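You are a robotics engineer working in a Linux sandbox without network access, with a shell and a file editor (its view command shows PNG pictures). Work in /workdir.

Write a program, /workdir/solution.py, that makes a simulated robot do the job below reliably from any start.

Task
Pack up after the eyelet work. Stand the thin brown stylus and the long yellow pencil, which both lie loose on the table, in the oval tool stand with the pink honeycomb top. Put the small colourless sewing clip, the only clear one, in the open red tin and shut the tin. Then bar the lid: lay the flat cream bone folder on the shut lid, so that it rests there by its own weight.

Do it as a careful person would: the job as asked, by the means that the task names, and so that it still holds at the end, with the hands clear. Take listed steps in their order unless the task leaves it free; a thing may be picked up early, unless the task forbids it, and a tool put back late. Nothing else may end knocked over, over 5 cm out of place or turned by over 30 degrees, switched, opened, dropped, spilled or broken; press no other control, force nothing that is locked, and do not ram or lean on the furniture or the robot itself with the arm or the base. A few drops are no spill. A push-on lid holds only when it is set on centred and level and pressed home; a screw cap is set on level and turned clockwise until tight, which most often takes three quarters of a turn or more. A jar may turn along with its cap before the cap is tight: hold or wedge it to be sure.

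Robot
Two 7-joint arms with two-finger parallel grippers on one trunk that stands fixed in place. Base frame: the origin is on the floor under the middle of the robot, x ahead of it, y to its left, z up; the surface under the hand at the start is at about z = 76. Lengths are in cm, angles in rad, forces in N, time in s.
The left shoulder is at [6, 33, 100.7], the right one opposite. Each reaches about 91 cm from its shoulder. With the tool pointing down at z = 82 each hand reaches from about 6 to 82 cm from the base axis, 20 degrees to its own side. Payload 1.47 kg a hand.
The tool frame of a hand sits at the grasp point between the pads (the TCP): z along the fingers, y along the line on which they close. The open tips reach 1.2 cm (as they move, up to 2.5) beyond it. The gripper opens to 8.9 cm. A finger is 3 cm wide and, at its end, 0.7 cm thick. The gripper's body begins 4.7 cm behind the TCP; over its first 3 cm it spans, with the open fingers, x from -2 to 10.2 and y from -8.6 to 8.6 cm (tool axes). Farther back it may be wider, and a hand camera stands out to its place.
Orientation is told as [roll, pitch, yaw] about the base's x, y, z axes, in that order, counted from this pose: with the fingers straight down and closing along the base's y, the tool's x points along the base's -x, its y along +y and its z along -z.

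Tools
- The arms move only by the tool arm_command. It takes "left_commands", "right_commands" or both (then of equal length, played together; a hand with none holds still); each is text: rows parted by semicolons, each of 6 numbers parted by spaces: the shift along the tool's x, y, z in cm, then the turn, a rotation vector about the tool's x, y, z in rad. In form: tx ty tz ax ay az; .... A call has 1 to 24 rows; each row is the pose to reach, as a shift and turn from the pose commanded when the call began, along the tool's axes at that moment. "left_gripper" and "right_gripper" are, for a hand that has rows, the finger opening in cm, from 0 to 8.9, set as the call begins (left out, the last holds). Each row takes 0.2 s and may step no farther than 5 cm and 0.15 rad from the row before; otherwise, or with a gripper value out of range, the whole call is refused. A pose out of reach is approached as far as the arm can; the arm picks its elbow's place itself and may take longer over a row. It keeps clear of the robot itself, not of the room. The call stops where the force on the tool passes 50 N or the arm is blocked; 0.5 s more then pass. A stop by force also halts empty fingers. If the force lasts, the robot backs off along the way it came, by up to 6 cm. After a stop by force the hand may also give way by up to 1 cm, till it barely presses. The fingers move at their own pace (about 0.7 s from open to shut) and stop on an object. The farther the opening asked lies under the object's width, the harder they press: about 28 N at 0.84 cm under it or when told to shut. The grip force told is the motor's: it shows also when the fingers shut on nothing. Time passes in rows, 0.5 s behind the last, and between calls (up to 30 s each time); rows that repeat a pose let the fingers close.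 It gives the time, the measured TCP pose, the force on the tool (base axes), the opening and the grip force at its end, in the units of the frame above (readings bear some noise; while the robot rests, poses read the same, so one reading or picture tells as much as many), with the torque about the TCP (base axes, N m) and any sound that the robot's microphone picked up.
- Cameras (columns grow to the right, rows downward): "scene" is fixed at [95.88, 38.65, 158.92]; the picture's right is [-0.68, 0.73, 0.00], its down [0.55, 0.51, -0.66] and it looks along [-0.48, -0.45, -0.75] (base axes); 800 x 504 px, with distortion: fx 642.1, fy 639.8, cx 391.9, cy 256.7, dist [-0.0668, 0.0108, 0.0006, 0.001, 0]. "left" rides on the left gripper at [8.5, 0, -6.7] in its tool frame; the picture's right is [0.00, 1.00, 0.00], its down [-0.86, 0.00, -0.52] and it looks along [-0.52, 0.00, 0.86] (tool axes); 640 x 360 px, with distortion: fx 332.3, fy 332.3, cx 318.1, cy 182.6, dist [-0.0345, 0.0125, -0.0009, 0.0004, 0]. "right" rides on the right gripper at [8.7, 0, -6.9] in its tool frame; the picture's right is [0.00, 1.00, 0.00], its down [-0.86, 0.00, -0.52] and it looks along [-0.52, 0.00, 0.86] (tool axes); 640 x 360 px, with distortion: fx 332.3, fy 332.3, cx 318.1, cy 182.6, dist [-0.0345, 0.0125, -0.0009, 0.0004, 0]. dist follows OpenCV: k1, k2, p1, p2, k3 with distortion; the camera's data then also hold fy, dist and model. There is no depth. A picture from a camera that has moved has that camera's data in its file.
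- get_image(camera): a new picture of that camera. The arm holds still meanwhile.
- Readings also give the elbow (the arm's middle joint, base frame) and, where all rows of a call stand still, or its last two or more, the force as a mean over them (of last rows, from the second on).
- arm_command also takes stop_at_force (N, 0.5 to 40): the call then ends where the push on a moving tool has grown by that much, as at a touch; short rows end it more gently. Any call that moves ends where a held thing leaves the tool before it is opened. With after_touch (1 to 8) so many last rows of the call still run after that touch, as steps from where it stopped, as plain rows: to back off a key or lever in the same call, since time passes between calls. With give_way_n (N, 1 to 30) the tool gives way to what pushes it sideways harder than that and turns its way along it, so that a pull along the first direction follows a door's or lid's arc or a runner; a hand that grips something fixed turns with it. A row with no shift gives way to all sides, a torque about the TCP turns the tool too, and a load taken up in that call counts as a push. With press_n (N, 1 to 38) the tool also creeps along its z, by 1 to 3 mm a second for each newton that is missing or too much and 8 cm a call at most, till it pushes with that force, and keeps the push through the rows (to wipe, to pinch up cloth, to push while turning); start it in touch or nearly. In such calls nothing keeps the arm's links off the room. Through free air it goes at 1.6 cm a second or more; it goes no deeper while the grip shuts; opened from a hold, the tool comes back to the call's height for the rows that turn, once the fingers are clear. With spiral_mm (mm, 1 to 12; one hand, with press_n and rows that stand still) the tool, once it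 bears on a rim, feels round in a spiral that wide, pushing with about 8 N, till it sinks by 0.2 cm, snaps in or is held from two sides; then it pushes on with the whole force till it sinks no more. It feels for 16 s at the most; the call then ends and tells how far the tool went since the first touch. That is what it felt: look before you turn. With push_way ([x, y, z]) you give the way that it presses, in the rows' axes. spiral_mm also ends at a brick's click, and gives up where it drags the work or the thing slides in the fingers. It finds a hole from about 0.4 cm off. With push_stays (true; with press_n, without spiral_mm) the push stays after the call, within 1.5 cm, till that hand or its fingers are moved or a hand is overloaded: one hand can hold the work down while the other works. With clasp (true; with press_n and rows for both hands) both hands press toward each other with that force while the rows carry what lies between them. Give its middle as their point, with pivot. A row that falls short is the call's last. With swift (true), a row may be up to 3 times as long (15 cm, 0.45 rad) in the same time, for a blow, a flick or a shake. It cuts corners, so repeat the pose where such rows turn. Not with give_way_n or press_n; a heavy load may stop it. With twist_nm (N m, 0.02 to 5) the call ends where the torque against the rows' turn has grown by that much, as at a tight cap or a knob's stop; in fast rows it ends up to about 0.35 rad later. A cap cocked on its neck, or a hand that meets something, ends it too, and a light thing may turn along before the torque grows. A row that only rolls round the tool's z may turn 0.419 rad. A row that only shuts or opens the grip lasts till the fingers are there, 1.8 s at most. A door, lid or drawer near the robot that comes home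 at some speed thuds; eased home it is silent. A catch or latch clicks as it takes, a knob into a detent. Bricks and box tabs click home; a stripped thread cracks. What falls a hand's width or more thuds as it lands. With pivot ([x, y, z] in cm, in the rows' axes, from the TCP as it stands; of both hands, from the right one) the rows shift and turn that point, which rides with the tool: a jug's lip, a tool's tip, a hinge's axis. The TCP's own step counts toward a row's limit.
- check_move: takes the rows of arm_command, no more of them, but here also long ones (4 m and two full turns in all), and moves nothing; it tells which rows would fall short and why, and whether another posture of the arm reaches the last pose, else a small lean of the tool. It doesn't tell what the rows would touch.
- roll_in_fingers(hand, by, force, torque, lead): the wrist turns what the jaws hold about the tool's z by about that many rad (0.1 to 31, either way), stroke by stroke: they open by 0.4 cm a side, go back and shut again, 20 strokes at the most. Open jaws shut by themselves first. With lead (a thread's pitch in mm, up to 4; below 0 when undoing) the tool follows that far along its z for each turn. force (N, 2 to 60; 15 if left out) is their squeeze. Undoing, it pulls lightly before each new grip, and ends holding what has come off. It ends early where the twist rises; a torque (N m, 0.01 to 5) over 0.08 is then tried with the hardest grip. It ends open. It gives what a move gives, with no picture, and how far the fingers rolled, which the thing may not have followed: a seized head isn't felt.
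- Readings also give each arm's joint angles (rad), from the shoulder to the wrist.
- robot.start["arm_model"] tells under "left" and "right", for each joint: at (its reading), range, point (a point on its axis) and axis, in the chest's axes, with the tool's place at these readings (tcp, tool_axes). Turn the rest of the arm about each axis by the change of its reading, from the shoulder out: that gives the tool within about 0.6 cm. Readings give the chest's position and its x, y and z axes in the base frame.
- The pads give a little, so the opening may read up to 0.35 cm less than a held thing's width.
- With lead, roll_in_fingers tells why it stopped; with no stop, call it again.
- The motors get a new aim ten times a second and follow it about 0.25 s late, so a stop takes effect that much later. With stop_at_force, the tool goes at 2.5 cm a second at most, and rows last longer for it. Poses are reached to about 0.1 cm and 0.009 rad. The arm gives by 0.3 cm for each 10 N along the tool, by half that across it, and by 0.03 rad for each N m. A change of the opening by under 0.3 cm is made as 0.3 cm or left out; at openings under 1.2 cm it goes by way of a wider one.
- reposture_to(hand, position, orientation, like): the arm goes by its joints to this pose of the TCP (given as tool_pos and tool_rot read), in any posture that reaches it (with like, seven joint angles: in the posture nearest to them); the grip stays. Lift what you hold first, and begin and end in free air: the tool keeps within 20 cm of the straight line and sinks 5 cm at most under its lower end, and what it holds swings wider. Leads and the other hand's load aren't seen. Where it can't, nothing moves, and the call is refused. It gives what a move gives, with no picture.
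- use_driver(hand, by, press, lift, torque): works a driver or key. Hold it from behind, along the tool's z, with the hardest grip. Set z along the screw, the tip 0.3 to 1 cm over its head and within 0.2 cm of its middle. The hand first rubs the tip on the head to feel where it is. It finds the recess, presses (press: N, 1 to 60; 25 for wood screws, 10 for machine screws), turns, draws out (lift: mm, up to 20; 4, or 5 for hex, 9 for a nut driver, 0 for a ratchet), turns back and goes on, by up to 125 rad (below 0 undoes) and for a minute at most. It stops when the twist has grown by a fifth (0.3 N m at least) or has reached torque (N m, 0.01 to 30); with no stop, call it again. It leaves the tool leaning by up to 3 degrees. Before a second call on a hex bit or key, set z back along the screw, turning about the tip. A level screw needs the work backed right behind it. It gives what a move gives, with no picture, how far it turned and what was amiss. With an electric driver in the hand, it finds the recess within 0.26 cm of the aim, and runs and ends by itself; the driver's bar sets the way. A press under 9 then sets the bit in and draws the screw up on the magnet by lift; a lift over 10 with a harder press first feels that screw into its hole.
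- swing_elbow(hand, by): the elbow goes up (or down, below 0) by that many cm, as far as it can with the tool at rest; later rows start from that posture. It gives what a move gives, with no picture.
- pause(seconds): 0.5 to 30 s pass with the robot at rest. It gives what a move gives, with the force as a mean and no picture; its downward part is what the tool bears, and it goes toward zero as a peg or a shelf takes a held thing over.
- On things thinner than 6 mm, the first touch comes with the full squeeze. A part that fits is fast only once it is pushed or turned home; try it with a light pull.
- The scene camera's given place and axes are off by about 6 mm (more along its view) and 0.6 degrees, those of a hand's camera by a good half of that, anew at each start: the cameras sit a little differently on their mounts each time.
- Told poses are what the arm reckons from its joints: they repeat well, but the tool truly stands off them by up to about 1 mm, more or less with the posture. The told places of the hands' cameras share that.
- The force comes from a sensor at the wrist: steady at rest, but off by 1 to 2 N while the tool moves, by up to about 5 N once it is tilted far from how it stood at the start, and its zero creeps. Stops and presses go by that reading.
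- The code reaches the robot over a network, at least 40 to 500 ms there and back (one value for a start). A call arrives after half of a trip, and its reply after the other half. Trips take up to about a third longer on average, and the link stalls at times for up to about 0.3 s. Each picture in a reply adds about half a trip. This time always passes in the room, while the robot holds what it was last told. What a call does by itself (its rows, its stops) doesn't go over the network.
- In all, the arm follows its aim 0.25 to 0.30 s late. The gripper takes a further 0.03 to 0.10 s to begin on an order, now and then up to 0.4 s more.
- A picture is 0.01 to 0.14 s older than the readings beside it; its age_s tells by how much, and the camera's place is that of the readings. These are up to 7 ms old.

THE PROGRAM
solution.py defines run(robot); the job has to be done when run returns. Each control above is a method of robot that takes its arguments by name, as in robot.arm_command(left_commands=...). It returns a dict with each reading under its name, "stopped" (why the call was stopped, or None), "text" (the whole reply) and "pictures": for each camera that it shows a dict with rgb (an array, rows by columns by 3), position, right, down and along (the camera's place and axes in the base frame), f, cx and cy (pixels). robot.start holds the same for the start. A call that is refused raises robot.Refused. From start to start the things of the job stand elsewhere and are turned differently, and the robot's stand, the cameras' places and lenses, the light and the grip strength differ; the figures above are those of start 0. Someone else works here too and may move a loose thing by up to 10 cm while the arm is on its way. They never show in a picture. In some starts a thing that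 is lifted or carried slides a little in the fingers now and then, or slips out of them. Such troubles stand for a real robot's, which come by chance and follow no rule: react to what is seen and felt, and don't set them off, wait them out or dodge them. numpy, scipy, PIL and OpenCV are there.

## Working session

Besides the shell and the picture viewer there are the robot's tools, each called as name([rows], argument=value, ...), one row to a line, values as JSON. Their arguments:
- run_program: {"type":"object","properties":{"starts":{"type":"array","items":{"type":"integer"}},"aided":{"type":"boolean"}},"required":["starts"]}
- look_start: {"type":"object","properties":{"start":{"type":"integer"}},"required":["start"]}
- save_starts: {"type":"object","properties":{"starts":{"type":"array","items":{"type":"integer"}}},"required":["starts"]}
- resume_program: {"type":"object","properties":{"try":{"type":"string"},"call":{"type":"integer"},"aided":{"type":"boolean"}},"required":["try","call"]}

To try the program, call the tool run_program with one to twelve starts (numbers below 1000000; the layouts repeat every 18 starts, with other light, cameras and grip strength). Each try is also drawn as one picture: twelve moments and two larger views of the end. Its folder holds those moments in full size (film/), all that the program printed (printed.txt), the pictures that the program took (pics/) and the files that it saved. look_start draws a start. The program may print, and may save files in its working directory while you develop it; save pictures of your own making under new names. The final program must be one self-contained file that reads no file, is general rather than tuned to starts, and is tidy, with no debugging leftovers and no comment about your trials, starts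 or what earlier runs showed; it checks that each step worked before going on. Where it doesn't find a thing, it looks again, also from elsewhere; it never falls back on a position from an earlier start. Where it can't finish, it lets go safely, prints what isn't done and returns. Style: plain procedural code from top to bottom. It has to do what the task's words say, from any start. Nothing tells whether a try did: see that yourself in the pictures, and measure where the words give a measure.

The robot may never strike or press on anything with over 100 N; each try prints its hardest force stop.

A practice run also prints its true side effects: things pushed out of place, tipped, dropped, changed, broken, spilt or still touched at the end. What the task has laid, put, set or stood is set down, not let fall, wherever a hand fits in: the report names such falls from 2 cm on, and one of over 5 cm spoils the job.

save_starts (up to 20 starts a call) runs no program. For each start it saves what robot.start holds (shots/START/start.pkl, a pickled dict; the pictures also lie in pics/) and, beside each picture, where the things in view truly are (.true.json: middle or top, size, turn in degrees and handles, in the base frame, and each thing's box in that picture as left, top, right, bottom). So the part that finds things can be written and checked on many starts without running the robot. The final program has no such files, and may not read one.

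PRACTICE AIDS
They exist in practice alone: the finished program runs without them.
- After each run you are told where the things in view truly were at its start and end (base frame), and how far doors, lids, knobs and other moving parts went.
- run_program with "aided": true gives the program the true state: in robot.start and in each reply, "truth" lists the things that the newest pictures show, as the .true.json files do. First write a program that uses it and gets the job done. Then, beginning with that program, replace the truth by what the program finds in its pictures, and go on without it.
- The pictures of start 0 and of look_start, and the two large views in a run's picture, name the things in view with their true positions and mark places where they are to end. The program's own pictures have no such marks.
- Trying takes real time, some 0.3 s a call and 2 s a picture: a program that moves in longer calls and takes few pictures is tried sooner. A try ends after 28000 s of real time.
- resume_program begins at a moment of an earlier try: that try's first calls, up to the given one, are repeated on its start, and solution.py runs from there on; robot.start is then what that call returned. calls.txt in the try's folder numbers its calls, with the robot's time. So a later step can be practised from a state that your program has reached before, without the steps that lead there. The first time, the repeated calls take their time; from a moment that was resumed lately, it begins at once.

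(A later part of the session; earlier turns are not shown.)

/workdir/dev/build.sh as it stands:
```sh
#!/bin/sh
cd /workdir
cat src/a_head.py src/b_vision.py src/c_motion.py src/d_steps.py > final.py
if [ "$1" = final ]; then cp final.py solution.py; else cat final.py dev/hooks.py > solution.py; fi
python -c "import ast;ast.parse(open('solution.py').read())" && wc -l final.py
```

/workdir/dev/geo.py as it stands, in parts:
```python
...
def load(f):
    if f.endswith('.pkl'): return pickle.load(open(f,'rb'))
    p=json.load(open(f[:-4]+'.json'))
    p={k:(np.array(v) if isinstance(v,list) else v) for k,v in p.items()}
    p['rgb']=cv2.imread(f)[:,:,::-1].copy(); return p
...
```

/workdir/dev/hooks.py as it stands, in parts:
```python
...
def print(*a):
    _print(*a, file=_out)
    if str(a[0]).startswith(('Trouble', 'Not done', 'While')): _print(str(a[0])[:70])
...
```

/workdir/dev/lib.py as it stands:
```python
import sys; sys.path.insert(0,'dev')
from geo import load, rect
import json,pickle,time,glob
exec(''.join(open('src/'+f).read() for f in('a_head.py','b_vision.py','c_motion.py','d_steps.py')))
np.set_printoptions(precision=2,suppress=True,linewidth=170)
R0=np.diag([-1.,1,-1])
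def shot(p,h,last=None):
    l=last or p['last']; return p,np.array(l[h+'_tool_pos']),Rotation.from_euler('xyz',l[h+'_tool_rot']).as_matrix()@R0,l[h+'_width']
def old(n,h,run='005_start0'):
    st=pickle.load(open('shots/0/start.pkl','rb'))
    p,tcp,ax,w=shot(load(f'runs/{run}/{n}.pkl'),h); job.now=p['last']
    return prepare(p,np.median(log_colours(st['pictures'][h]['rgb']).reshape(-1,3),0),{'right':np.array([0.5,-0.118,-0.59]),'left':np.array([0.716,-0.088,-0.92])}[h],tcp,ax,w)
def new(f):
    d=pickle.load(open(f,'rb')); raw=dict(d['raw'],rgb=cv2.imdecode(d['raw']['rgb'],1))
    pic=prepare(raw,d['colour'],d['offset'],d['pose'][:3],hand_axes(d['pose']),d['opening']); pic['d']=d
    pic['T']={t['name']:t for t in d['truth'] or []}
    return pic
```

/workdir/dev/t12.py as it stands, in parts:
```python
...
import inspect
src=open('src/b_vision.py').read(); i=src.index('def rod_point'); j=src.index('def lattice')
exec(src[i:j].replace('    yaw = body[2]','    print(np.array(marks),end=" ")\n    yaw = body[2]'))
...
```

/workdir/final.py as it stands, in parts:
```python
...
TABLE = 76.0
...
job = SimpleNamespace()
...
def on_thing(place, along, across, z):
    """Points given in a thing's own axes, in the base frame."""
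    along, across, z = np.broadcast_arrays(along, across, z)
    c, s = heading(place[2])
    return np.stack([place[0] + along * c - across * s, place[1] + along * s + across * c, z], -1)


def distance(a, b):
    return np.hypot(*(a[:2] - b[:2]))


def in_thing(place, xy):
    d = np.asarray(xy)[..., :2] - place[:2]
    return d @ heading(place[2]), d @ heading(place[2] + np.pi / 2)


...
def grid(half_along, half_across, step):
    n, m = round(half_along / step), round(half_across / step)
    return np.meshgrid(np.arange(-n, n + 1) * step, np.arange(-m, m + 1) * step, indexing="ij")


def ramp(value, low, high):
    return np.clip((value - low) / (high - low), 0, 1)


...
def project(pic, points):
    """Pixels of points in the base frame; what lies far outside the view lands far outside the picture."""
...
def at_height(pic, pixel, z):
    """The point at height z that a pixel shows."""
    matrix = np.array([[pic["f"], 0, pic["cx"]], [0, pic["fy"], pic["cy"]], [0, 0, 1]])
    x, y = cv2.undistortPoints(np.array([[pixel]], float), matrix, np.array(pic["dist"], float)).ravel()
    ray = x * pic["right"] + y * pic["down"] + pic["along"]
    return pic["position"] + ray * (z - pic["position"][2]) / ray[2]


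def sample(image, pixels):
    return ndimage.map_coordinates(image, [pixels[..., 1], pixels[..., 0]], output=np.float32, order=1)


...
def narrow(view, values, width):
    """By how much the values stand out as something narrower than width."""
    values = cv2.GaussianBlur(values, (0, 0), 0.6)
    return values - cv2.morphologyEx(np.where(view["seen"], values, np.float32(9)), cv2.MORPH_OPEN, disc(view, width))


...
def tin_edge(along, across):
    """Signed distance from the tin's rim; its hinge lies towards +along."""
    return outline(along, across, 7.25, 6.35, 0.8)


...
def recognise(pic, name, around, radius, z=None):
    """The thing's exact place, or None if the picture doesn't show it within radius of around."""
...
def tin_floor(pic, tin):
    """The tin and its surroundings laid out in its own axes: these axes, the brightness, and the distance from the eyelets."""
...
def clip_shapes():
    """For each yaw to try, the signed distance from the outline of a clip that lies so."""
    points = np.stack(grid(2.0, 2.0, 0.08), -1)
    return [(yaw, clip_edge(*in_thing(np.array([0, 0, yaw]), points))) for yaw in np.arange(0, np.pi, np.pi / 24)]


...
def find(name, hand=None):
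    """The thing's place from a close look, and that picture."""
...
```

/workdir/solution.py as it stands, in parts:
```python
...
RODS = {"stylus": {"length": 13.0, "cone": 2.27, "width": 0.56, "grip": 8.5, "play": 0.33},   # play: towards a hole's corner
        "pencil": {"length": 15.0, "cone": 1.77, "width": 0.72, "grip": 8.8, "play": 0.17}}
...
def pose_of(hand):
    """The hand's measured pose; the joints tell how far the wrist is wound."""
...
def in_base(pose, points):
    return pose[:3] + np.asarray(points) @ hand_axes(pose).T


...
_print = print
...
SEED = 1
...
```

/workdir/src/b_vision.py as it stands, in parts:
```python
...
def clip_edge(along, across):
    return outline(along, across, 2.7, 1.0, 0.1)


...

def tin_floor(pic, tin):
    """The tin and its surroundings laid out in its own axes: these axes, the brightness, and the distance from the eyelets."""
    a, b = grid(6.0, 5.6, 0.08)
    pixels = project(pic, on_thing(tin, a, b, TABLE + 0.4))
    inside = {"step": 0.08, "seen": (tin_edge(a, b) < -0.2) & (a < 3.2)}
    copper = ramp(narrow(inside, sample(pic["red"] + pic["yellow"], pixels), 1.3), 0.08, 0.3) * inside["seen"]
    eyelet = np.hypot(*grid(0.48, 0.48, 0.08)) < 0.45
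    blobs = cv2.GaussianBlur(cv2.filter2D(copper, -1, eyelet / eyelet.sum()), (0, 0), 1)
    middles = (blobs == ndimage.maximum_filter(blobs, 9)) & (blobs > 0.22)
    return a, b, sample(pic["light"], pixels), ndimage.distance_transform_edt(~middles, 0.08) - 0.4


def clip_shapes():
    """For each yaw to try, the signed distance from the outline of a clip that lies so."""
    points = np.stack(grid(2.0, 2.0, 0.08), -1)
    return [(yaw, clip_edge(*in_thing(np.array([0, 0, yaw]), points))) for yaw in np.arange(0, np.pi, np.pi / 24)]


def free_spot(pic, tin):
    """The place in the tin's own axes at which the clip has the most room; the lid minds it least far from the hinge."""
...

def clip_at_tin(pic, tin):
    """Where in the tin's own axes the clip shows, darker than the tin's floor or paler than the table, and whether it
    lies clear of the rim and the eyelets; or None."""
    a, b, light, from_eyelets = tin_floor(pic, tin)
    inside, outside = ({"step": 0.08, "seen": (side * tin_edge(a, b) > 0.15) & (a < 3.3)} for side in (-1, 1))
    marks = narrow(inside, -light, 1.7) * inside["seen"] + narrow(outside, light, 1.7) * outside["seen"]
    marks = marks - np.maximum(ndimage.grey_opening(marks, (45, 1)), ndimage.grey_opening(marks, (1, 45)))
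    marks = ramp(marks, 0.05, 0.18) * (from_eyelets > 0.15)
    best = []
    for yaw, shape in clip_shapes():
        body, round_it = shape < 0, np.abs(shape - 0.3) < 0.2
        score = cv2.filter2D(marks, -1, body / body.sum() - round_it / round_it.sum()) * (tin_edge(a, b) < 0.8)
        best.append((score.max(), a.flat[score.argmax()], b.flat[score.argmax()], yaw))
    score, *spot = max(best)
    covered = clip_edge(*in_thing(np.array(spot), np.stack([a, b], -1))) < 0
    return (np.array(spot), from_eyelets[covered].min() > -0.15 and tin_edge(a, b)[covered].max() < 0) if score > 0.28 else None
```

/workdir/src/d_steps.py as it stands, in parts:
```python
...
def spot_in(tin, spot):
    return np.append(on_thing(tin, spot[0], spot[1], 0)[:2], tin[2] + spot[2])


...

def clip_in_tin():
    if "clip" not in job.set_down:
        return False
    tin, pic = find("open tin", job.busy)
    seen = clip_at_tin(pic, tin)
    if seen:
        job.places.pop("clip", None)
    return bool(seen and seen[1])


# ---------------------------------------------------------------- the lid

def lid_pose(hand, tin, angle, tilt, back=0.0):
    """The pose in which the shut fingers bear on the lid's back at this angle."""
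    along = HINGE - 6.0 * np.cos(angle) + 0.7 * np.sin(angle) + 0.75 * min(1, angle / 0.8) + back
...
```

```bash
cd /workdir && n=$(grep -n "INJECTED DROP clip" runs/043_start186/log.txt | cut -d: -f1); sed -n "$n,+85p" runs/043_start186/log.txt | cut -c1-200 | grep -v "look/travel\|park"
```

```text
INJECTED DROP clip [49.99 20.   88.25 -1.38  0.05 -0.28]
  MOVED sewing clip [50.0, 20.0, 85.7] -80.0 -> [49.8, 21.6, 76.5] 171.0 166
   267.3 put_clip/follow/travel/move/command l 1 [50.01 20.02 88.27 -1.38  0.05 -0.28] w 2.0 F [0.0, 0.0, 0.4]  ['heard: thud'] 
   268.3 put_clip/follow/travel/move/command l 1 [50.01 20.02 88.27 -1.38  0.05 -0.28] w 0.0 F [-0.1, -0.1, 0.4]   
Trouble: the fingers have lost the clip
  PIC p26_clip_in_tin-find-close_look-look offset [-0.11 -0.03  0.33] real 418
     match ('open tin', array([50.01, 10.03,  1.57]), 1.25)
     fit_rim (array([49.99, 10.01,  1.57]), 0.37)
     recognise ('open tin', array([49.99, 10.01,  1.57]), ([50.0, 10.0, 76.5], -90.0, 0))
     clip_at_tin (None, ([49.8, 21.6, 76.5], 171.0, 167))
  PIC p27_put_clip-find-close_look-look offset [-0.13 -0.06  0.36] real 424
     match ('open tin', array([50.  , 10.08,  1.58]), 1.24)
     fit_rim (array([49.98, 10.06,  1.57]), 0.38)
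     recognise ('open tin', array([49.98, 10.06,  1.57]), ([50.0, 10.0, 76.5], -90.0, 0))
     free_spot [-1.52 -2.16  0.  ]
     clip_at_tin (None, ([49.8, 21.6, 76.5], 171.0, 167))
  PIC p28_put_clip-find-close_look offset [0.03 0.01 0.38] real 434
     match ('clip', array([49.83, 21.67,  2.91]), 0.9)
     recognise ('clip', array([49.83, 21.67,  2.91]), ([49.8, 21.6, 76.5], 171.0, 167))
     plan ('left', (0, 3.141592653589793, 0.6), array([52.14,  8.54,  1.57]))
   284.2 put_clip/draw_out_clip/travel/move/command l 1 [48.98 24.51 89.59  1.31  0.15 -0.15] w 8.89 F [-0.2, -0.3, 0.3]   
   289.3 put_clip/draw_out_clip/travel/move/command l 22 [50.82 27.72 89.69 -0.83 -0.08 -0.58] w 4.05 F [-0.2, -0.4, 0.4]   
   291.9 put_clip/draw_out_clip/travel/move/command l 10 [51.66 29.29 89.63 -1.8  -0.18 -0.78] w 4.05 F [0.0, -0.4, 0.4]   
   296.1 put_clip/draw_out_clip/travel/move/command l 3 [51.55 29.15 80.83 -1.8  -0.18 -0.78] w 4.05 F [0.1, -0.2, 0.4]   
   297.1 put_clip/draw_out_clip/lower/move/command l 1 [51.62 29.3  79.82 -1.8  -0.18 -0.78] w 4.05 F [0.0, -0.4, 0.5]   
   299.0 put_clip/draw_out_clip/lower/move/command l 7 [51.66 29.2  78.76 -1.8  -0.19 -0.78] w 4.05 F [-0.4, -0.3, 1.0] stopped in row  
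     lower -0.07
   302.8 put_clip/draw_out_clip/move/command l 16 [49.96 22.37 78.88 -1.81 -0.19 -0.78] w 4.05 F [-0.2, -0.3, 0.4]   
   303.8 put_clip/draw_out_clip/set_opening/command l 1 [49.97 22.39 78.95 -1.81 -0.19 -0.77] w 2.68 F [-0.1, 0.3, 2.5]   
  MOVED sewing clip [49.9, 21.6, 76.5] 169.0 -> [51.4, 28.4, 76.5] 169.0 167
   307.5 put_clip/draw_out_clip/move/command l 15 [51.55 29.2  78.91 -1.8  -0.18 -0.78] w 2.68 F [-1.3, -2.2, 4.5]   
   309.0 put_clip/draw_out_clip/set_opening/command l 1 [51.54 29.19 78.87 -1.8  -0.18 -0.78] w 4.05 F [0.0, -0.3, 0.3]   
  PIC p29_put_clip-find-close_look-look offset [-0.08 -0.08  0.36] real 472
     match ('clip', array([51.55, 28.51,  2.95]), 0.98)
     recognise ('clip', array([51.55, 28.51,  2.95]), ([51.4, 28.5, 76.5], 169.0, 167))
     plan ('left', (0, 3.141592653589793, 0), array([52.14,  8.54,  1.57]))
   318.9 put_clip/pinch/travel/move/command l 1 [50.19 28.68 89.26 -0.1   0.29 -0.03] w 8.89 F [-0.2, -0.5, 0.0]   
   320.3 put_clip/pinch/travel/move/command l 4 [51.61 28.43 89.3  -0.2   0.   -0.  ] w 2.29 F [-0.1, -0.4, 0.5]   
   323.6 put_clip/pinch/travel/move/command l 3 [51.52 28.54 82.45 -0.19  0.   -0.  ] w 2.29 F [-0.3, -0.2, 0.4]   
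   325.4 put_clip/pinch/lower/move/command l 1 [51.49 28.49 79.55 -0.2  -0.    0.  ] w 2.29 F [-0.3, -0.2, 0.5]   
   327.3 put_clip/pinch/lower/move/command l 7 [51.61 28.47 78.52 -0.2  -0.    0.  ] w 2.29 F [-0.6, -0.1, 0.8] stopped in row  
     lower 0.0
   329.4 put_clip/pinch/move/command l 6 [51.61 28.47 80.04 -0.19 -0.    0.  ] w 0.99 F [-0.3, -0.3, 0.3]   ([51.4, 28.5, 78.0], 169.0, 167)
   331.4 put_clip/follow/travel/move/command l 6 [51.54 28.53 87.84 -0.19 -0.    0.  ] w 0.99 F [-0.4, -0.2, 0.4]   ([51.4, 28.6, 85.8], 169.0, 167)
   334.4 put_clip/follow/travel/move/command l 12 [49.97 11.96 88.06 -1.57 -0.   -0.  ] w 0.99 F [-0.3, 0.0, 0.1]   ([50.0, 12.1, 86.0], 90.0, 166)
  PIC p30_put_clip-follow offset [-0.08 -0.08  0.36] real 496
     fit_rim (array([50.2 ,  9.92,  1.57]), 0.4)
   336.2 put_clip/travel/move/command l 3 [52.38  8.45 84.58 -1.57  0.    0.  ] w 0.99 F [-0.6, -0.3, 0.7]   ([52.4, 8.6, 82.6], 90.0, 167)
   338.0 put_clip/travel/move/command l 1 [52.3   8.41 81.65 -1.57 -0.   -0.01] w 0.99 F [-0.4, -0.3, 0.7]   ([52.3, 8.6, 79.6], 90.0, 166)
   339.0 put_clip/lower/move/command l 1 [52.32  8.35 80.56 -1.57  0.    0.  ] w 0.99 F [-0.4, -0.3, 0.5]   ([52.3, 8.5, 78.5], 90.0, 167)
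   340.4 put_clip/lower/move/command l 4 [52.41  8.44 79.67 -1.57  0.    0.  ] w 0.99 F [-0.6, -0.3, 0.6]   ([52.4, 8.6, 77.6], 90.0, 167)
     lower 0.05
  MOVED sewing clip [52.4, 8.6, 77.6] 90.0 -> [52.4, 8.6, 76.6] 90.0 167
   341.5 put_clip/let_go/set_opening/command l 1 [52.42  8.43 79.67 -1.57 -0.    0.  ] w 1.65 F [-0.5, -0.2, 0.5]   
  PIC p31_clip_in_tin-find-close_look-look offset [-0.08 -0.08  0.36] real 516
     match ('open tin', array([50.03, 10.03,  1.57]), 1.25)
     fit_rim (array([50.01, 10.01,  1.57]), 0.43)
     recognise ('open tin', array([50.01, 10.01,  1.57]), ([50.0, 10.0, 76.5], -90.0, 0))
     clip_at_tin (None, ([52.4, 8.6, 76.6], 90.0, 167))
  PIC p32_put_clip-find-close_look-look offset [-0.08 -0.08  0.36] real 520
     match ('open tin', array([50.03, 10.08,  1.57]), 1.23)
     fit_rim (array([50.03, 10.04,  1.58]), 0.43)
     recognise ('open tin', array([50.03, 10.04,  1.58]), ([50.0, 10.0, 76.5], -90.0, 0))
     free_spot [-1.52 -2.16  0.  ]
     clip_at_tin (None, ([52.4, 8.6, 76.6], 90.0, 167))
  PIC p33_put_clip-find-guesses-look offset [-0.08 -0.08  0.36] real 525
     match ('clip', array([47.43, 10.27, -0.16]), 0.28)
  PIC p34_put_clip-find-guesses-look offset [-0.23 -0.15  0.19] real 535
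     match ('clip', array([ 63.87, -18.35,   1.74]), 0.31)
  PIC p35_put_clip-find-guesses-look offset [-0.23 -0.15  0.19] real 540
```

```bash
cd /workdir && cat > dev/t47.py <<'E'
exec(open('dev/lib.py').read())
ims=[]
for f in sys.argv[1:]:
    pic=new(glob.glob(f)[0]); d=pic['d']
    tin=d['places']['open tin']
    c=project(pic,np.append(tin[:2],TABLE+0.5)).astype(int)
    rgb=pic['rgb']; x0,y0=max(c[0]-100,0),max(c[1]-85,0)
    crop=rgb[y0:y0+170,x0:x0+200]
    crop=cv2.resize(crop,(700,595),interpolation=cv2.INTER_CUBIC)
    ims.append(crop[...,::-1])
cv2.imwrite('/tmp/v.png',np.hstack(ims))
E
python dev/t47.py 'runs/043_start186/p31*' 'runs/043_start180/p33*'
```

```text
(no output)
```

View /tmp/v.png

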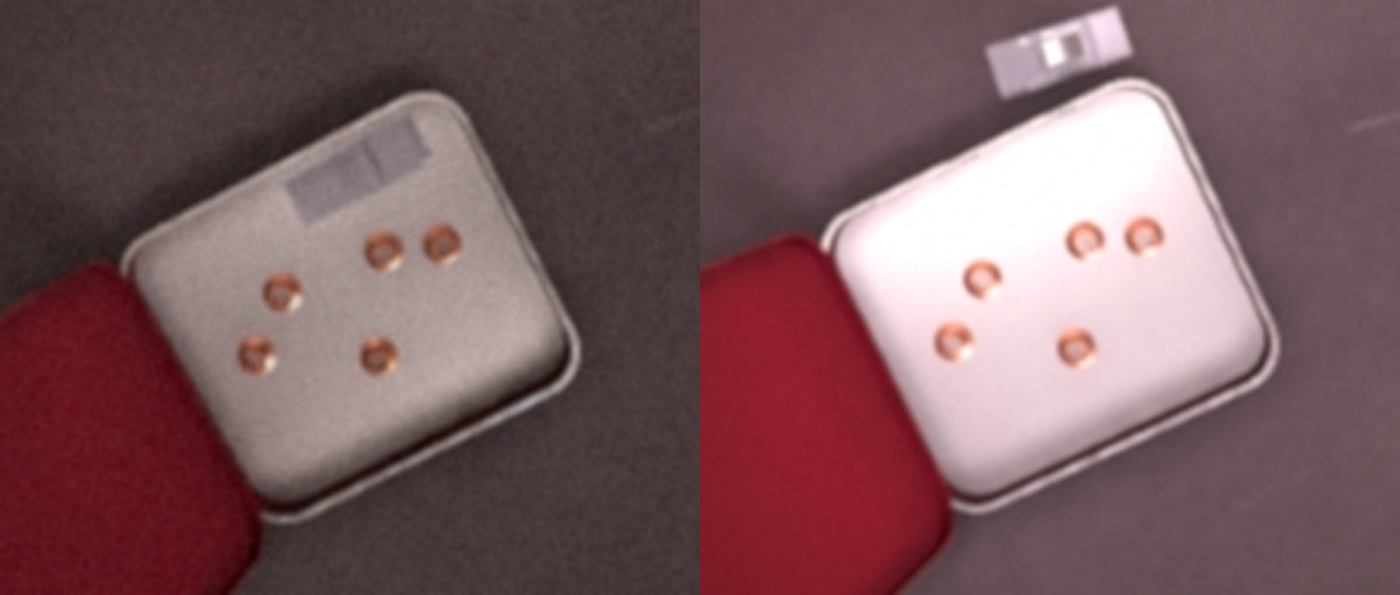

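```bash
cd /workdir && cat > dev/t48.py <<'E'
exec(open('dev/lib.py').read())
import os
from multiprocessing import Pool
def one(f):
    pic=new(f); d=pic['d']
    if not d['truth'] or 'eyelet tin' not in pic['T'] or 'open tin' not in d['places']: return
    t=pic['T']['eyelet tin']
    if np.linalg.norm(np.array(t['centre'][:2])-at_height(pic,(320,180),TABLE)[:2])>4: return
    tin=recognise(pic,'open tin',np.array(t['centre']),2)
    if tin is None: return
    cl=[c for c in d['truth'] if c['name']=='sewing clip']
    cl=min(cl,key=lambda c:distance(np.array(c['centre']),tin)) if cl else None
    ab=in_thing(tin,np.array(cl['centre'])) if cl else (99,99)
    return f,tin,np.array(ab),cl and (cl['centre'][2],cl['yaw'],cl['tilt'])
fs=sorted(glob.glob('runs/0[34]*/p*clip_in_tin-find*.pkl')+glob.glob('runs/0[34]*/p*put_clip-find*.pkl'))
with Pool(os.cpu_count()) as p: r=[x for x in p.map(one,fs) if x]
pickle.dump(r,open('dev/tinpics.pkl','wb')); print(len(fs),len(r),sum(tin_edge(*x[2])<0 for x in r))
E
time python dev/t48.py; nproc
```

```text
484 185 71
2
real	0m55.839s
user	1m33.022s
sys	0m2.579s
```

```bash
cd /workdir && cat > dev/t49.py <<'E'
exec(open('dev/lib.py').read())
from multiprocessing import Pool
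R=pickle.load(open('dev/tinpics.pkl','rb'))
def score(pic,tin,mode):
    a, b, light, from_eyelets = tin_floor(pic, tin)
    px=project(pic, on_thing(tin, a, b, TABLE + 0.4))
    yellow=cv2.GaussianBlur(sample(pic['yellow'],px),(0,0),1.5)
    inside, outside = ({"step": 0.08, "seen": (side * tin_edge(a, b) > 0.15) & (a < 3.3)} for side in (-1, 1))
    dark=narrow(inside, -light, 1.7); blue=narrow(inside,-yellow,1.7)
    m={0:dark,1:2*blue,2:dark+1.5*blue,3:np.maximum(dark,2*blue),4:0.6*dark+1.5*blue}[mode]
    marks = m * inside["seen"] + narrow(outside, light, 1.7) * outside["seen"]
    marks = marks - np.maximum(ndimage.grey_opening(marks, (45, 1)), ndimage.grey_opening(marks, (1, 45)))
    marks = ramp(marks, 0.05, 0.18) * (from_eyelets > 0.15)
    best = []
    for yaw, shape in SH:
        body, round_it = shape < 0, np.abs(shape - 0.3) < 0.2
        s = cv2.filter2D(marks, -1, body / body.sum() - round_it / round_it.sum()) * (tin_edge(a, b) < 0.8)
        best.append((s.max(), a.flat[s.argmax()], b.flat[s.argmax()], yaw))
    return max(best)
SH=clip_shapes()
def one(x):
    pic=new(x[0]); return [score(pic,x[1],m) for m in range(5)]
with Pool(2) as p: S=np.array(p.map(one,R))
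e=np.array([tin_edge(*x[2]) for x in R]); ab=np.array([x[2] for x in R])
for m in range(5):
    err=np.linalg.norm(S[:,m,1:3]-ab,axis=1)
    print(m,'in: lowest',np.sort(S[e<0,m,0])[:8],'err',np.sort(err[e<0])[-4:],'| out: highest',np.sort(S[e>2,m,0])[-6:])
for i in np.argsort(S[:,2,0]+9*(e>0))[:6]: print(R[i][0],R[i][2:],S[i,:,0])
E
time python dev/t49.py
```

```text
0 in: lowest [0.11 0.16 0.16 0.17 0.18 0.2  0.21 0.22] err [5.79 5.8  5.83 5.93] | out: highest [0.09 0.09 0.09 0.09 0.1  0.1 ]
1 in: lowest [0.08 0.09 0.1  0.12 0.13 0.13 0.14 0.14] err [3.21 5.78 5.79 5.93] | out: highest [0.26 0.26 0.27 0.27 0.31 0.32]
2 in: lowest [0.21 0.22 0.22 0.22 0.22 0.22 0.23 0.25] err [5.77 5.78 5.79 5.83] | out: highest [0.13 0.14 0.15 0.16 0.17 0.22]
3 in: lowest [0.13 0.16 0.16 0.18 0.19 0.2  0.21 0.21] err [5.79 5.8  5.83 5.93] | out: highest [0.12 0.12 0.13 0.17 0.18 0.2 ]
4 in: lowest [0.12 0.17 0.17 0.19 0.2  0.2  0.21 0.21] err [5.79 5.8  5.83 5.93] | out: highest [0.1  0.1  0.1  0.11 0.11 0.16]
runs/043_start186/p43_put_clip-find-close_look-look.pkl (array([-1.4 , -2.49]), (76.6, 90.0, 167)) [0.21 0.21 0.21 0.21 0.21]
runs/043_start186/p96_put_clip-find-close_look-look.pkl (array([-1.38, -2.52]), (76.6, 90.0, 167)) [0.22 0.22 0.22 0.22 0.22]
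runs/043_start186/p122_put_clip-find-close_look-look.pkl (array([-1.4 , -2.51]), (76.6, 90.0, 167)) [0.22 0.22 0.22 0.22 0.22]
runs/043_start186/p56_put_clip-find-close_look-look.pkl (array([-1.4 , -2.49]), (76.6, 90.0, 167)) [0.22 0.24 0.22 0.22 0.22]
runs/043_start186/p135_put_clip-find-close_look-look.pkl (array([-1.39, -2.48]), (76.6, 90.0, 167)) [0.22 0.23 0.22 0.22 0.22]
runs/043_start186/p83_put_clip-find-close_look-look.pkl (array([-1.4 , -2.51]), (76.6, 90.0, 167)) [0.22 0.22 0.22 0.22 0.22]
real	0m35.213s
user	1m7.841s
sys	0m0.582s
```

```bash
cd /workdir && cat > dev/t50.py <<'E'
exec(open('dev/lib.py').read())
R=pickle.load(open('dev/tinpics.pkl','rb'))
seen=set(); cols=[]
for x in R[::-1]:
    key=x[0].split('/')[1]
    if tin_edge(*x[2])>0 or key in seen or len(cols)>=10: continue
    seen.add(key)
    pic=new(x[0]); tin=x[1]
    a,b=grid(4.6,4.2,0.06); px=project(pic,on_thing(tin,a,b,TABLE+0.4))
    rgb=np.dstack([sample(pic['rgb'][...,k].astype(np.float32),px) for k in (2,1,0)]).astype(np.uint8)
    ins=tin_edge(a,b)<-0.2
    out=[rgb]
    for k,g in (('light',250),('yellow',800),('red',800)):
        v=cv2.GaussianBlur(sample(pic[k],px),(0,0),1.5); v=v-np.median(v[ins])
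        out.append(np.dstack([np.clip(128+g*v,0,255).astype(np.uint8)]*3))
    cols.append(np.vstack(out))
cv2.imwrite('/tmp/v.png',np.hstack(cols))
E
python dev/t50.py
```

```text
(no output)
```

View /tmp/v.png

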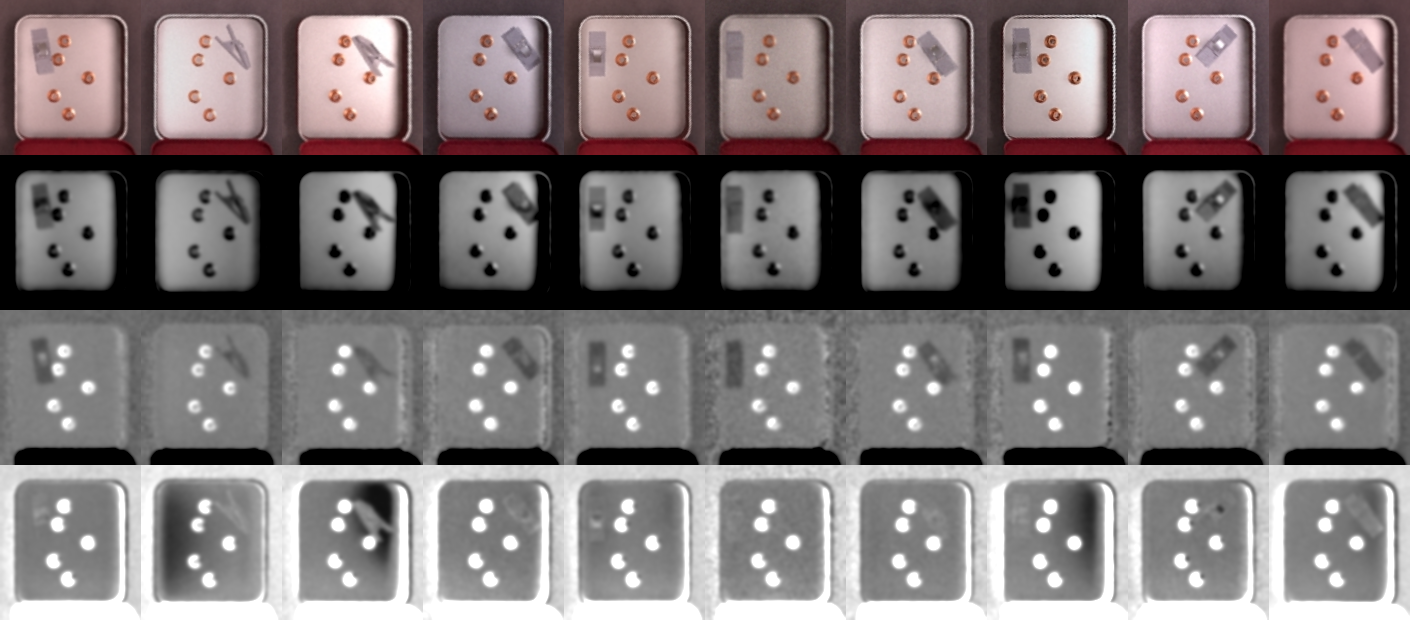

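```bash
cd /workdir && python - <<'E'
s=open('dev/t49.py').read()
old=s[s.index("    dark=narrow"):s.index("    marks = marks - np.max")]
new='''    dark=narrow(inside, -light, 1.7); blue=np.maximum(np.median(yellow[inside['seen']])-yellow,0)
    pale=narrow(outside, light, 1.7); pale2=np.maximum(light-np.median(light[outside['seen']])-0.15,0)*(tin_edge(a,b)>0.3)
    m={0:dark,1:3.5*blue,2:dark+3*blue,3:0.7*dark+3*blue,4:0.7*dark+3*blue}[mode]
    marks = m * inside["seen"] + (pale2 if mode==4 else pale) * outside["seen"]
'''
s=s.replace(old,new)
s+='''
for i in np.where((e>0)&(e<2))[0][:14]: print(R[i][0][5:30],R[i][2].round(1),S[i,3].round(2),S[i,4].round(2))
'''
open('dev/t49.py','w').write(s)
E
time python dev/t49.py
```

```text
0 in: lowest [0.11 0.16 0.16 0.17 0.18 0.2  0.21 0.22] err [5.79 5.8  5.83 5.93] | out: highest [0.09 0.09 0.09 0.09 0.1  0.1 ]
1 in: lowest [0.18 0.24 0.35 0.37 0.52 0.53 0.56 0.56] err [0.26 0.26 0.29 0.31] | out: highest [0.09 0.09 0.09 0.1  0.1  0.2 ]
2 in: lowest [0.75 0.79 0.82 0.84 0.85 0.86 0.87 0.88] err [0.22 0.22 0.26 0.29] | out: highest [0.09 0.09 0.09 0.1  0.1  0.1 ]
3 in: lowest [0.7  0.72 0.74 0.77 0.83 0.84 0.85 0.85] err [0.22 0.26 0.26 0.29] | out: highest [0.09 0.09 0.09 0.09 0.1  0.1 ]
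4 in: lowest [0.7  0.72 0.74 0.78 0.83 0.84 0.85 0.85] err [0.22 0.26 0.26 0.29] | out: highest [0.04 0.04 0.04 0.04 0.06 0.07]
runs/043_start190/p34_clip_in_tin-find-close_look-look.pkl (array([-1.63,  1.27]), (76.6, 135.0, 90)) [0.68 0.37 0.75 0.72 0.72]
runs/031_start120/p21_clip_in_tin-find-look.pkl (array([-1.57, -2.21]), (76.4, -90.0, 0)) [0.58 0.24 0.79 0.7  0.7 ]
runs/037_start157/p25_clip_in_tin-find-look.pkl (array([-1.47, -2.38]), (76.4, -87.0, 0)) [0.52 0.52 0.82 0.77 0.78]
runs/031_start121/p21_clip_in_tin-find-look.pkl (array([-1.79, -2.04]), (76.4, -90.0, 0)) [0.79 0.18 0.84 0.74 0.74]
runs/043_start189/p30_clip_in_tin-find-close_look-look.pkl (array([-1.52,  0.87]), (76.6, -58.0, 96)) [0.83 0.35 0.85 0.83 0.83]
runs/037_start171/p21_clip_in_tin-find-look.pkl (array([-1.74,  1.17]), (76.4, -52.0, 0)) [0.82 0.7  0.86 0.88 0.88]
043_start180/p33_clip_in_ [-2.3 -4.4] [ 0.38 -2.24 -3.92  0.26] [ 0.36 -2.24 -3.92  2.62]
043_start180/p34_put_clip [-2.3 -4.3] [ 0.39 -2.24 -3.92  0.26] [ 0.36 -2.24 -3.92  0.26]
043_start180/p35_clip_in_ [-2.4 -3.9] [ 0.77 -2.32 -3.92  0.  ] [ 0.93 -2.32 -3.92  0.  ]
043_start180/p36_put_clip [-2.4 -3.9] [ 0.76 -2.32 -3.92  0.  ] [ 0.92 -2.32 -3.92  0.  ]
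043_start180/p37_clip_in_ [-2.2 -4.4] [ 0.37 -1.2  -3.68  1.57] [ 0.34 -1.6  -3.6   1.96]
043_start180/p38_put_clip [-2.1 -4.4] [ 0.38 -1.2  -3.68  1.57] [ 0.34 -1.28 -3.6   1.57]
043_start180/p39_clip_in_ [-2.4 -4.4] [ 0.38 -1.6  -3.68  1.83] [ 0.35 -1.68 -3.6   1.83]
043_start180/p40_put_clip [-2.4 -4.4] [ 0.38 -1.6  -3.68  1.83] [ 0.35 -1.68 -3.6   1.83]
043_start180/p41_clip_in_ [-2.8 -4.5] [ 0.38 -1.84 -3.76  1.57] [ 0.34 -1.92 -3.68  1.57]
043_start180/p42_put_clip [-2.8 -4.5] [ 0.38 -1.84 -3.76  1.57] [ 0.35 -1.92 -3.68  1.57]
043_start180/p43_clip_in_ [-2.7 -4.7] [ 0.37 -1.92 -3.76  1.83] [ 0.34 -2.   -3.76  1.83]
043_start180/p44_put_clip [-2.8 -4.7] [ 0.36 -1.92 -3.84  1.83] [ 0.33 -2.   -3.76  1.83]
043_start180/p45_clip_in_ [-3.1 -4.6] [ 0.36 -2.16 -3.76  1.57] [ 0.35 -2.24 -3.76  1.57]
043_start180/p46_put_clip [-3.1 -4.6] [ 0.37 -2.16 -3.76  1.57] [ 0.35 -2.24 -3.76  1.57]
real	0m32.767s
user	1m1.806s
sys	0m0.643s
```

```bash
cd /workdir && python - <<'E'
s=open('src/b_vision.py').read()
old=s[s.index("def tin_floor"):s.index("def clip_shapes")]
new='''def tin_floor(pic, tin):
    """The tin and its surroundings laid out in its own axes: these axes, the colours, and the distance from the eyelets."""
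    a, b = grid(6.4, 6.0, 0.08)
    pixels = project(pic, on_thing(tin, a, b, TABLE + 0.4))
    view = {key: sample(pic[key], pixels) for key in ("light", "red", "yellow")}
    view.update(step=0.08, seen=(tin_edge(a, b) < -0.2) & (a < 3.2))
    copper = ramp(narrow(view, view["red"] + view["yellow"], 1.3), 0.08, 0.3) * view["seen"]
    eyelet = np.hypot(*grid(0.48, 0.48, 0.08)) < 0.45
    blobs = cv2.GaussianBlur(cv2.filter2D(copper, -1, eyelet / eyelet.sum()), (0, 0), 1)
    middles = (blobs == ndimage.maximum_filter(blobs, 9)) & (blobs > 0.22)
    return a, b, view, ndimage.distance_transform_edt(~middles, 0.08) - 0.4


'''
s=s.replace(old,new)
old=s[s.index("def clip_at_tin"):]
new='''def clip_at_tin(pic, tin):
    """Where in the tin's own axes the clip lies, in it or on its rim, and whether it is clear of the rim and the eyelets;
    or None. The clip is darker and bluer than the tin's floor, and paler than the table."""
    a, b, view, from_eyelets = tin_floor(pic, tin)
    inside, outside = view["seen"], (tin_edge(a, b) > 0.3) & (a < 3.3)
    light, yellow = view["light"], cv2.GaussianBlur(view["yellow"], (0, 0), 1.5)
    marks = (inside * (narrow(view, -light, 1.7) + 3 * np.maximum(np.median(yellow[inside]) - yellow, 0))
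             + outside * np.maximum(light - np.median(light[outside]) - 0.15, 0))
    marks = marks - np.maximum(ndimage.grey_opening(marks, (45, 1)), ndimage.grey_opening(marks, (1, 45)))
    marks = ramp(marks, 0.05, 0.18) * (from_eyelets > 0.15)
    best = []
    for yaw, shape in clip_shapes():
        body, round_it = shape < 0, np.abs(shape - 0.3) < 0.2
        score = cv2.filter2D(marks, -1, body / body.sum() - round_it / round_it.sum()) * (tin_edge(a, b) < 1.5)
        best.append((score.max(), a.flat[score.argmax()], b.flat[score.argmax()], yaw))
    score, *spot = max(best)
    if score < 0.3 or tin_edge(*spot[:2]) > 0.45:
        return None
    covered = clip_edge(*in_thing(np.array(spot), np.stack([a, b], -1))) < 0
    return np.array(spot), from_eyelets[covered].min() > -0.15 and tin_edge(a, b)[covered].max() < 0.1

'''
s=s.replace(old,new)
open('src/b_vision.py','w').write(s)

s=open('src/d_steps.py').read()
old=s[s.index("def clip_in_tin"):s.index("# ---------------------------------------------------------------- the lid")]
new='''def clip_in_tin():
    """Whether the clip lies low in the tin: by its look, or because fingers that shut at the rim's height have missed it."""
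    if "clip" not in job.set_down:
        return False
    tin, pic = find("open tin", job.busy)
    seen = clip_at_tin(pic, tin)
    if not seen:
        return False
    job.places.pop("clip", None)
    spot, clear = seen
    return clear or (tin_edge(*spot[:2]) < -0.4 and any(distance(pose, spot_in(tin, spot)) < 1 for pose in job.missed))


'''
s=s.replace(old,new)
open('src/d_steps.py','w').write(s)
E
cat > dev/t51.py <<'E'
exec(open('dev/lib.py').read())
from multiprocessing import Pool
R=pickle.load(open('dev/tinpics.pkl','rb'))
def one(x):
    pic=new(x[0]); return clip_at_tin(pic,x[1]), free_spot(pic,x[1])
with Pool(2) as p: S=p.map(one,R)
n=0
for x,(s,fs) in zip(R,S):
    e=tin_edge(*x[2])
    if (e<0)!=(s is not None) or (s is not None and (not s[1] or np.linalg.norm(s[0][:2]-x[2])>0.35)): print(x[0][5:40],x[2].round(1),x[3],s)
    else: n+=1
print(n,'ok')
E
python dev/t51.py
```

```text
185 ok
```

```bash
cd /workdir && for s in 181 182 184 187 188 190; do echo "== $s"; n=$(grep -n "INJECTED DROP folder" runs/043_start$s/log.txt | cut -d: -f1); sed -n "$n,\$p" runs/043_start$s/log.txt | grep -E "INJECT|MOVED|Trouble|plan|pinch/move|recognise \('folder|lower -?[0-9]" | cut -c1-190; done
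```

```text
== 181
INJECTED DROP folder [53.17  4.47 90.27  0.05  0.45  0.03]
  MOVED bone folder [57.7, 4.7, 87.7] -176.0 -> [56.4, 3.2, 76.4] 153.0 179
Trouble: the fingers have lost the folder
     recognise ('folder', None, ([56.4, 3.2, 76.4], 153.0, 179))
     recognise ('folder', array([56.46,  3.18,  2.67]), ([56.4, 3.2, 76.4], 153.0, 179))
     recognise ('folder', array([56.45,  3.18,  2.67]), ([56.4, 3.2, 76.4], 153.0, 179))
     plan ('left', (np.float64(-1.5), 3.141592653589793, 0), array([45.08, 14.94,  3.14]))
     lower -0.01
   503.9 lay_folder/pinch/move/command l 6 [57.76  2.49 80.19 -0.47 -0.    0.  ] w 0.59 F [0.0, 0.1, 0.1]   ([56.3, 3.3, 77.5], 153.0, 115)
Trouble: the fingers didn't get the folder squarely
     lower 1.05
  MOVED bone folder [56.3, 3.3, 77.0] 153.0 -> [56.1, 3.0, 76.4] 157.0 179
     recognise ('folder', None, ([56.1, 3.0, 76.4], 157.0, 179))
     recognise ('folder', array([56.22,  2.92,  2.74]), ([56.1, 3.0, 76.4], 157.0, 179))
     plan ('left', (np.float64(-3.5), 3.141592653589793, 0), array([45.07, 14.93,  3.14]))
     lower -0.03
   545.1 lay_folder/pinch/move/command l 6 [59.44  1.52 80.19 -0.41  0.    0.  ] w 1.85 F [0.3, 0.5, 0.3]   ([56.1, 2.9, 77.9], 156.0, 179)
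  MOVED bone folder [56.1, 2.9, 82.9] 156.0 -> [45.1, 9.1, 76.3] -165.0 180
Trouble: the fingers have lost the folder
     recognise ('folder', array([45.77,  9.32,  0.27]), ([45.1, 9.1, 76.3], -165.0, 180))
     recognise ('folder', array([45.13,  9.11,  3.41]), ([45.1, 9.1, 76.3], -165.0, 180))
     recognise ('folder', array([45.13,  9.1 ,  3.41]), ([45.1, 9.1, 76.3], -165.0, 180))
     plan ('left', (np.float64(2.5), 3.141592653589793, 0), array([45.  , 15.02,  3.14]))
     lower -0.22
   584.0 lay_folder/pinch/move/command l 6 [42.77  8.39 80.01  0.28 -0.   -0.  ] w 1.85 F [0.6, 0.3, 0.3]   ([45.2, 9.0, 77.7], -164.0, 180)
     lower 0.18
     recognise ('folder', array([45.06, 14.92,  3.14]), ([45.1, 14.9, 77.6], 180.0, 179))
== 182
INJECTED DROP folder [60.01  9.26 86.02  0.56  0.36  0.23]
  MOVED bone folder [63.3, 11.5, 83.4] -148.0 -> [62.0, 10.4, 76.4] -121.0 2
Trouble: the fingers have lost the folder
     recognise ('folder', None, ([62.0, 10.4, 76.4], -121.0, 2))
     recognise ('folder', array([61.99, 10.65,  4.19]), ([62.0, 10.4, 76.4], -121.0, 2))
     plan ('left', (np.float64(0.0), 3.141592653589793, 0), array([50.21, 14.91,  3.93]))
     lower 0.01
  MOVED bone folder [62.0, 10.4, 76.4] -121.0 -> [61.9, 10.4, 77.0] -121.0 87
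   570.5 lay_folder/pinch/move/command l 6 [62.07 10.63 80.41  1.04  0.    0.  ] w 0.0 F [0.5, 0.0, 2.4]   
Trouble: the fingers have lost the folder
  MOVED bone folder [61.9, 10.4, 77.0] -121.0 -> [60.4, 11.3, 76.4] -121.0 178
Trouble: stopped in row 3 (left hand): the held thing left the tool; the commanded pose is now the measured one
     recognise ('folder', array([60.44, 11.48,  4.18]), ([60.4, 11.3, 76.4], -121.0, 178))
     plan ('left', (np.float64(0.0), 3.141592653589793, 0.15), array([50.21, 14.91,  3.93]))
     lower -0.17
   602.3 lay_folder/pinch/move/command l 6 [60.56 11.73 80.22  1.04  0.08  0.13] w 1.83 F [0.0, -0.4, -0.9]   ([60.4, 11.3, 77.8], -121.0, 179)
     lower 0.16
     recognise ('folder', array([50.11, 15.13,  3.94]), ([50.2, 14.9, 77.6], -135.0, 179))
== 184
INJECTED DROP folder [64.25 -2.26 88.97  0.09  0.45  0.04]
  MOVED bone folder [68.6, -1.8, 86.4] -174.0 -> [66.8, -2.1, 76.5] 162.0 0
Trouble: the fingers have lost the folder
     recognise ('folder', None, ([66.8, -2.1, 76.5], 162.0, 0))
     recognise ('folder', array([66.63, -2.26,  2.83]), ([66.8, -2.1, 76.5], 162.0, 0))
     plan ('left', (np.float64(0.0), 3.141592653589793, 0.15), array([49.97, 19.82,  3.14]))
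     lower -0.09
   564.0 lay_folder/pinch/move/command l 6 [66.84 -2.34 80.28 -0.31  0.14 -0.05] w 1.84 F [-0.2, 0.8, 0.3]   ([66.6, -2.3, 77.9], 163.0, 0)
  MOVED bone folder [66.6, -2.3, 77.9] 163.0 -> [66.1, -2.3, 76.5] 163.0 0
Trouble: the fingers have lost the folder
     recognise ('folder', None, ([66.1, -2.3, 76.5], 163.0, 0))
     recognise ('folder', array([65.97, -2.36,  2.86]), ([66.1, -2.3, 76.5], 163.0, 0))
     plan ('left', (np.float64(0.0), 3.141592653589793, 0.15), array([49.96, 19.76,  3.14]))
     lower -0.08
   608.5 lay_folder/pinch/move/command l 6 [66.27 -2.44 80.36 -0.28  0.15 -0.04] w 1.84 F [-0.1, 0.7, 0.2]   ([66.1, -2.5, 78.0], 164.0, 0)
     lower 0.12
     recognise ('folder', array([50.01, 19.6 ,  3.15]), ([50.1, 19.6, 77.6], -180.0, 1))
== 187
INJECTED DROP folder [52.64 -1.91 89.33  0.63  0.35  0.25]
  MOVED bone folder [56.1, 0.6, 86.3] -144.0 -> [55.3, 0.1, 76.3] -145.0 0
Trouble: the fingers have lost the folder
     recognise ('folder', array([55.26,  0.57,  0.6 ]), ([55.3, 0.1, 76.3], -145.0, 0))
     recognise ('folder', array([55.14,  0.13,  3.74]), ([55.3, 0.1, 76.3], -145.0, 0))
     recognise ('folder', array([55.33,  0.15,  3.75]), ([55.3, 0.1, 76.3], -145.0, 0))
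     plan ('right', (np.float64(-2.0), 3.141592653589793, 0), array([49.86,  5.  ,  3.93]))
     lower -0.27
   374.3 lay_folder/pinch/move/command r 6 [56.99  1.29 79.96  0.61 -0.01 -0.  ] w 1.85 F [-0.2, -0.4, -0.7]   ([55.3, 0.1, 77.7], -145.0, 1)
  MOVED bone folder [55.3, 0.1, 79.1] -145.0 -> [49.3, 2.3, 77.6] -111.0 179
Trouble: the fingers have lost the folder
     recognise ('folder', array([49.14,  2.24,  4.34]), ([49.3, 2.3, 77.6], -111.0, 179))
     recognise ('folder', array([49.19,  2.43,  4.35]), ([49.3, 2.3, 77.6], -111.0, 179))
     plan ('right', (np.float64(0.0), 3.141592653589793, 0), array([49.83,  5.02,  3.92]))
     lower 0.1
   415.2 lay_folder/pinch/move/command r 6 [49.27  2.46 81.23  1.2   0.    0.  ] w 1.85 F [0.1, -0.5, -0.6]   ([49.2, 2.3, 79.0], -111.0, 179)
     lower 0.14
     recognise ('folder', array([49.61,  4.94,  3.93]), ([49.8, 4.9, 77.6], -135.0, 179))
== 188
INJECTED DROP folder [44.32  4.01 89.46  0.7   0.33  0.28]
  MOVED bone folder [47.5, 6.8, 86.8] -139.0 -> [48.0, 3.0, 76.3] -149.0 180
Trouble: the fingers have lost the folder
     recognise ('folder', None, ([48.0, 3.0, 76.3], -149.0, 180))
     recognise ('folder', array([47.84,  2.97,  3.69]), ([48.0, 3.0, 76.3], -149.0, 180))
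     recognise ('folder', array([47.81,  2.96,  3.69]), ([48.0, 3.0, 76.3], -149.0, 180))
     plan ('left', (np.float64(-3.5), 3.141592653589793, 0), array([45.01,  9.9 ,  3.13]))
     lower -0.13
   529.1 lay_folder/pinch/move/command l 6 [50.87  4.77 80.01  0.55 -0.    0.  ] w 1.85 F [-0.4, -0.7, 0.6]   ([48.0, 3.0, 77.7], -149.0, 179)
     lower 0.21
     recognise ('folder', array([44.85,  9.71,  3.13]), ([45.0, 9.7, 77.6], 180.0, 179))
== 190
INJECTED DROP folder [61.34  8.23 90.08  0.66  0.34  0.26]
  MOVED bone folder [64.7, 10.8, 87.5] -142.0 -> [63.7, 9.9, 76.3] -146.0 0
Trouble: the fingers have lost the folder
     recognise ('folder', array([63.55, 10.13,  0.59]), ([63.7, 9.9, 76.3], -146.0, 0))
     recognise ('folder', array([63.59,  9.91,  3.73]), ([63.7, 9.9, 76.3], -146.0, 0))
     recognise ('folder', array([63.6 ,  9.91,  3.73]), ([63.7, 9.9, 76.3], -146.0, 0))
     plan ('left', (np.float64(-4.0), 3.141592653589793, 0), array([59.81, 14.72,  3.14]))
     lower -0.18
  MOVED bone folder [63.7, 9.9, 76.3] -146.0 -> [64.1, 9.3, 76.3] -147.0 0
   553.5 lay_folder/pinch/move/command l 6 [66.95 12.24 80.04  0.58 -0.    0.  ] w 0.0 F [0.1, 0.1, 0.2] stopped in row  
Trouble: the fingers have lost the folder
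Trouble: stopped in row 1 (left hand): the held thing left the tool; the commanded pose is now the measured one
     recognise ('folder', array([64.03,  9.3 ,  3.71]), ([64.1, 9.3, 76.3], -147.0, 0))
     recognise ('folder', array([64.01,  9.33,  3.71]), ([64.1, 9.3, 76.3], -147.0, 0))
     plan ('left', (np.float64(-3.0), 3.141592653589793, 0.15), array([59.81, 14.72,  3.14]))
     lower -0.17
   586.6 lay_folder/pinch/move/command l 6 [66.8  11.11 80.22  0.57  0.13  0.08] w 1.85 F [0.5, 0.0, -0.1]   ([64.1, 9.4, 77.7], -147.0, 1)
     lower 0.19
     recognise ('folder', array([59.82, 14.51,  3.13]), ([59.9, 14.5, 77.5], 180.0, 1))
```

```bash
cd /workdir && cat > dev/drops.py <<'E'

# ======== practice only: let things go at a random moment of their carry
_rng = None; _DROPS = {}
_command2 = command
def command(hand, rows, opening=None, guard=None):
    global _rng
    if _rng is None:
        _rng = np.random.default_rng(int(abs(np.asarray(job.robot.start['pictures']['left']['rgb'], float).sum())) % 100000 + SEED)
        _DROPS.update(COUNTS)
        _DROPS[str(_rng.choice(['stylus', 'pencil']))] = RODDROPS
    rows = np.array(rows)
    if job.load and _DROPS.get(job.load.name) and guard is None and np.hypot(*in_base(np.r_[0, 0, 0, pose_of(hand)[3:]], rows[-1, :3])[:2]) > 3 and len(rows) > 1 and opening is None:
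        if _rng.uniform() < (0.35 if job.load.name in RODS else 0.75):
            _DROPS[job.load.name] -= 1
            k = max(1, round(len(rows) * _rng.uniform(0.1, 1.0)))
            _command2(hand, rows[:k])
            print('INJECTED DROP', job.load.name, pose_of(hand))
            load, job.load = job.load, None
            _command2(hand, [np.zeros(6)], job.now[hand + '_width'] + 1.0)
            job.load = load
            return _command2(hand, [np.zeros(6)], 0)
    return _command2(hand, rows, opening, guard)
_print0 = print
def print(*a):
    if 'have lost' in str(a[0]): _print(*a, file=_out)
    else: _print0(*a)
E
dev/build.sh && (echo "SEED = 2; COUNTS = {'clip': 3, 'folder': 1}; RODDROPS = 1"; cat dev/drops.py) >> solution.py && python -c "import ast;ast.parse(open('solution.py').read())"
```

```text
1269 final.py
```

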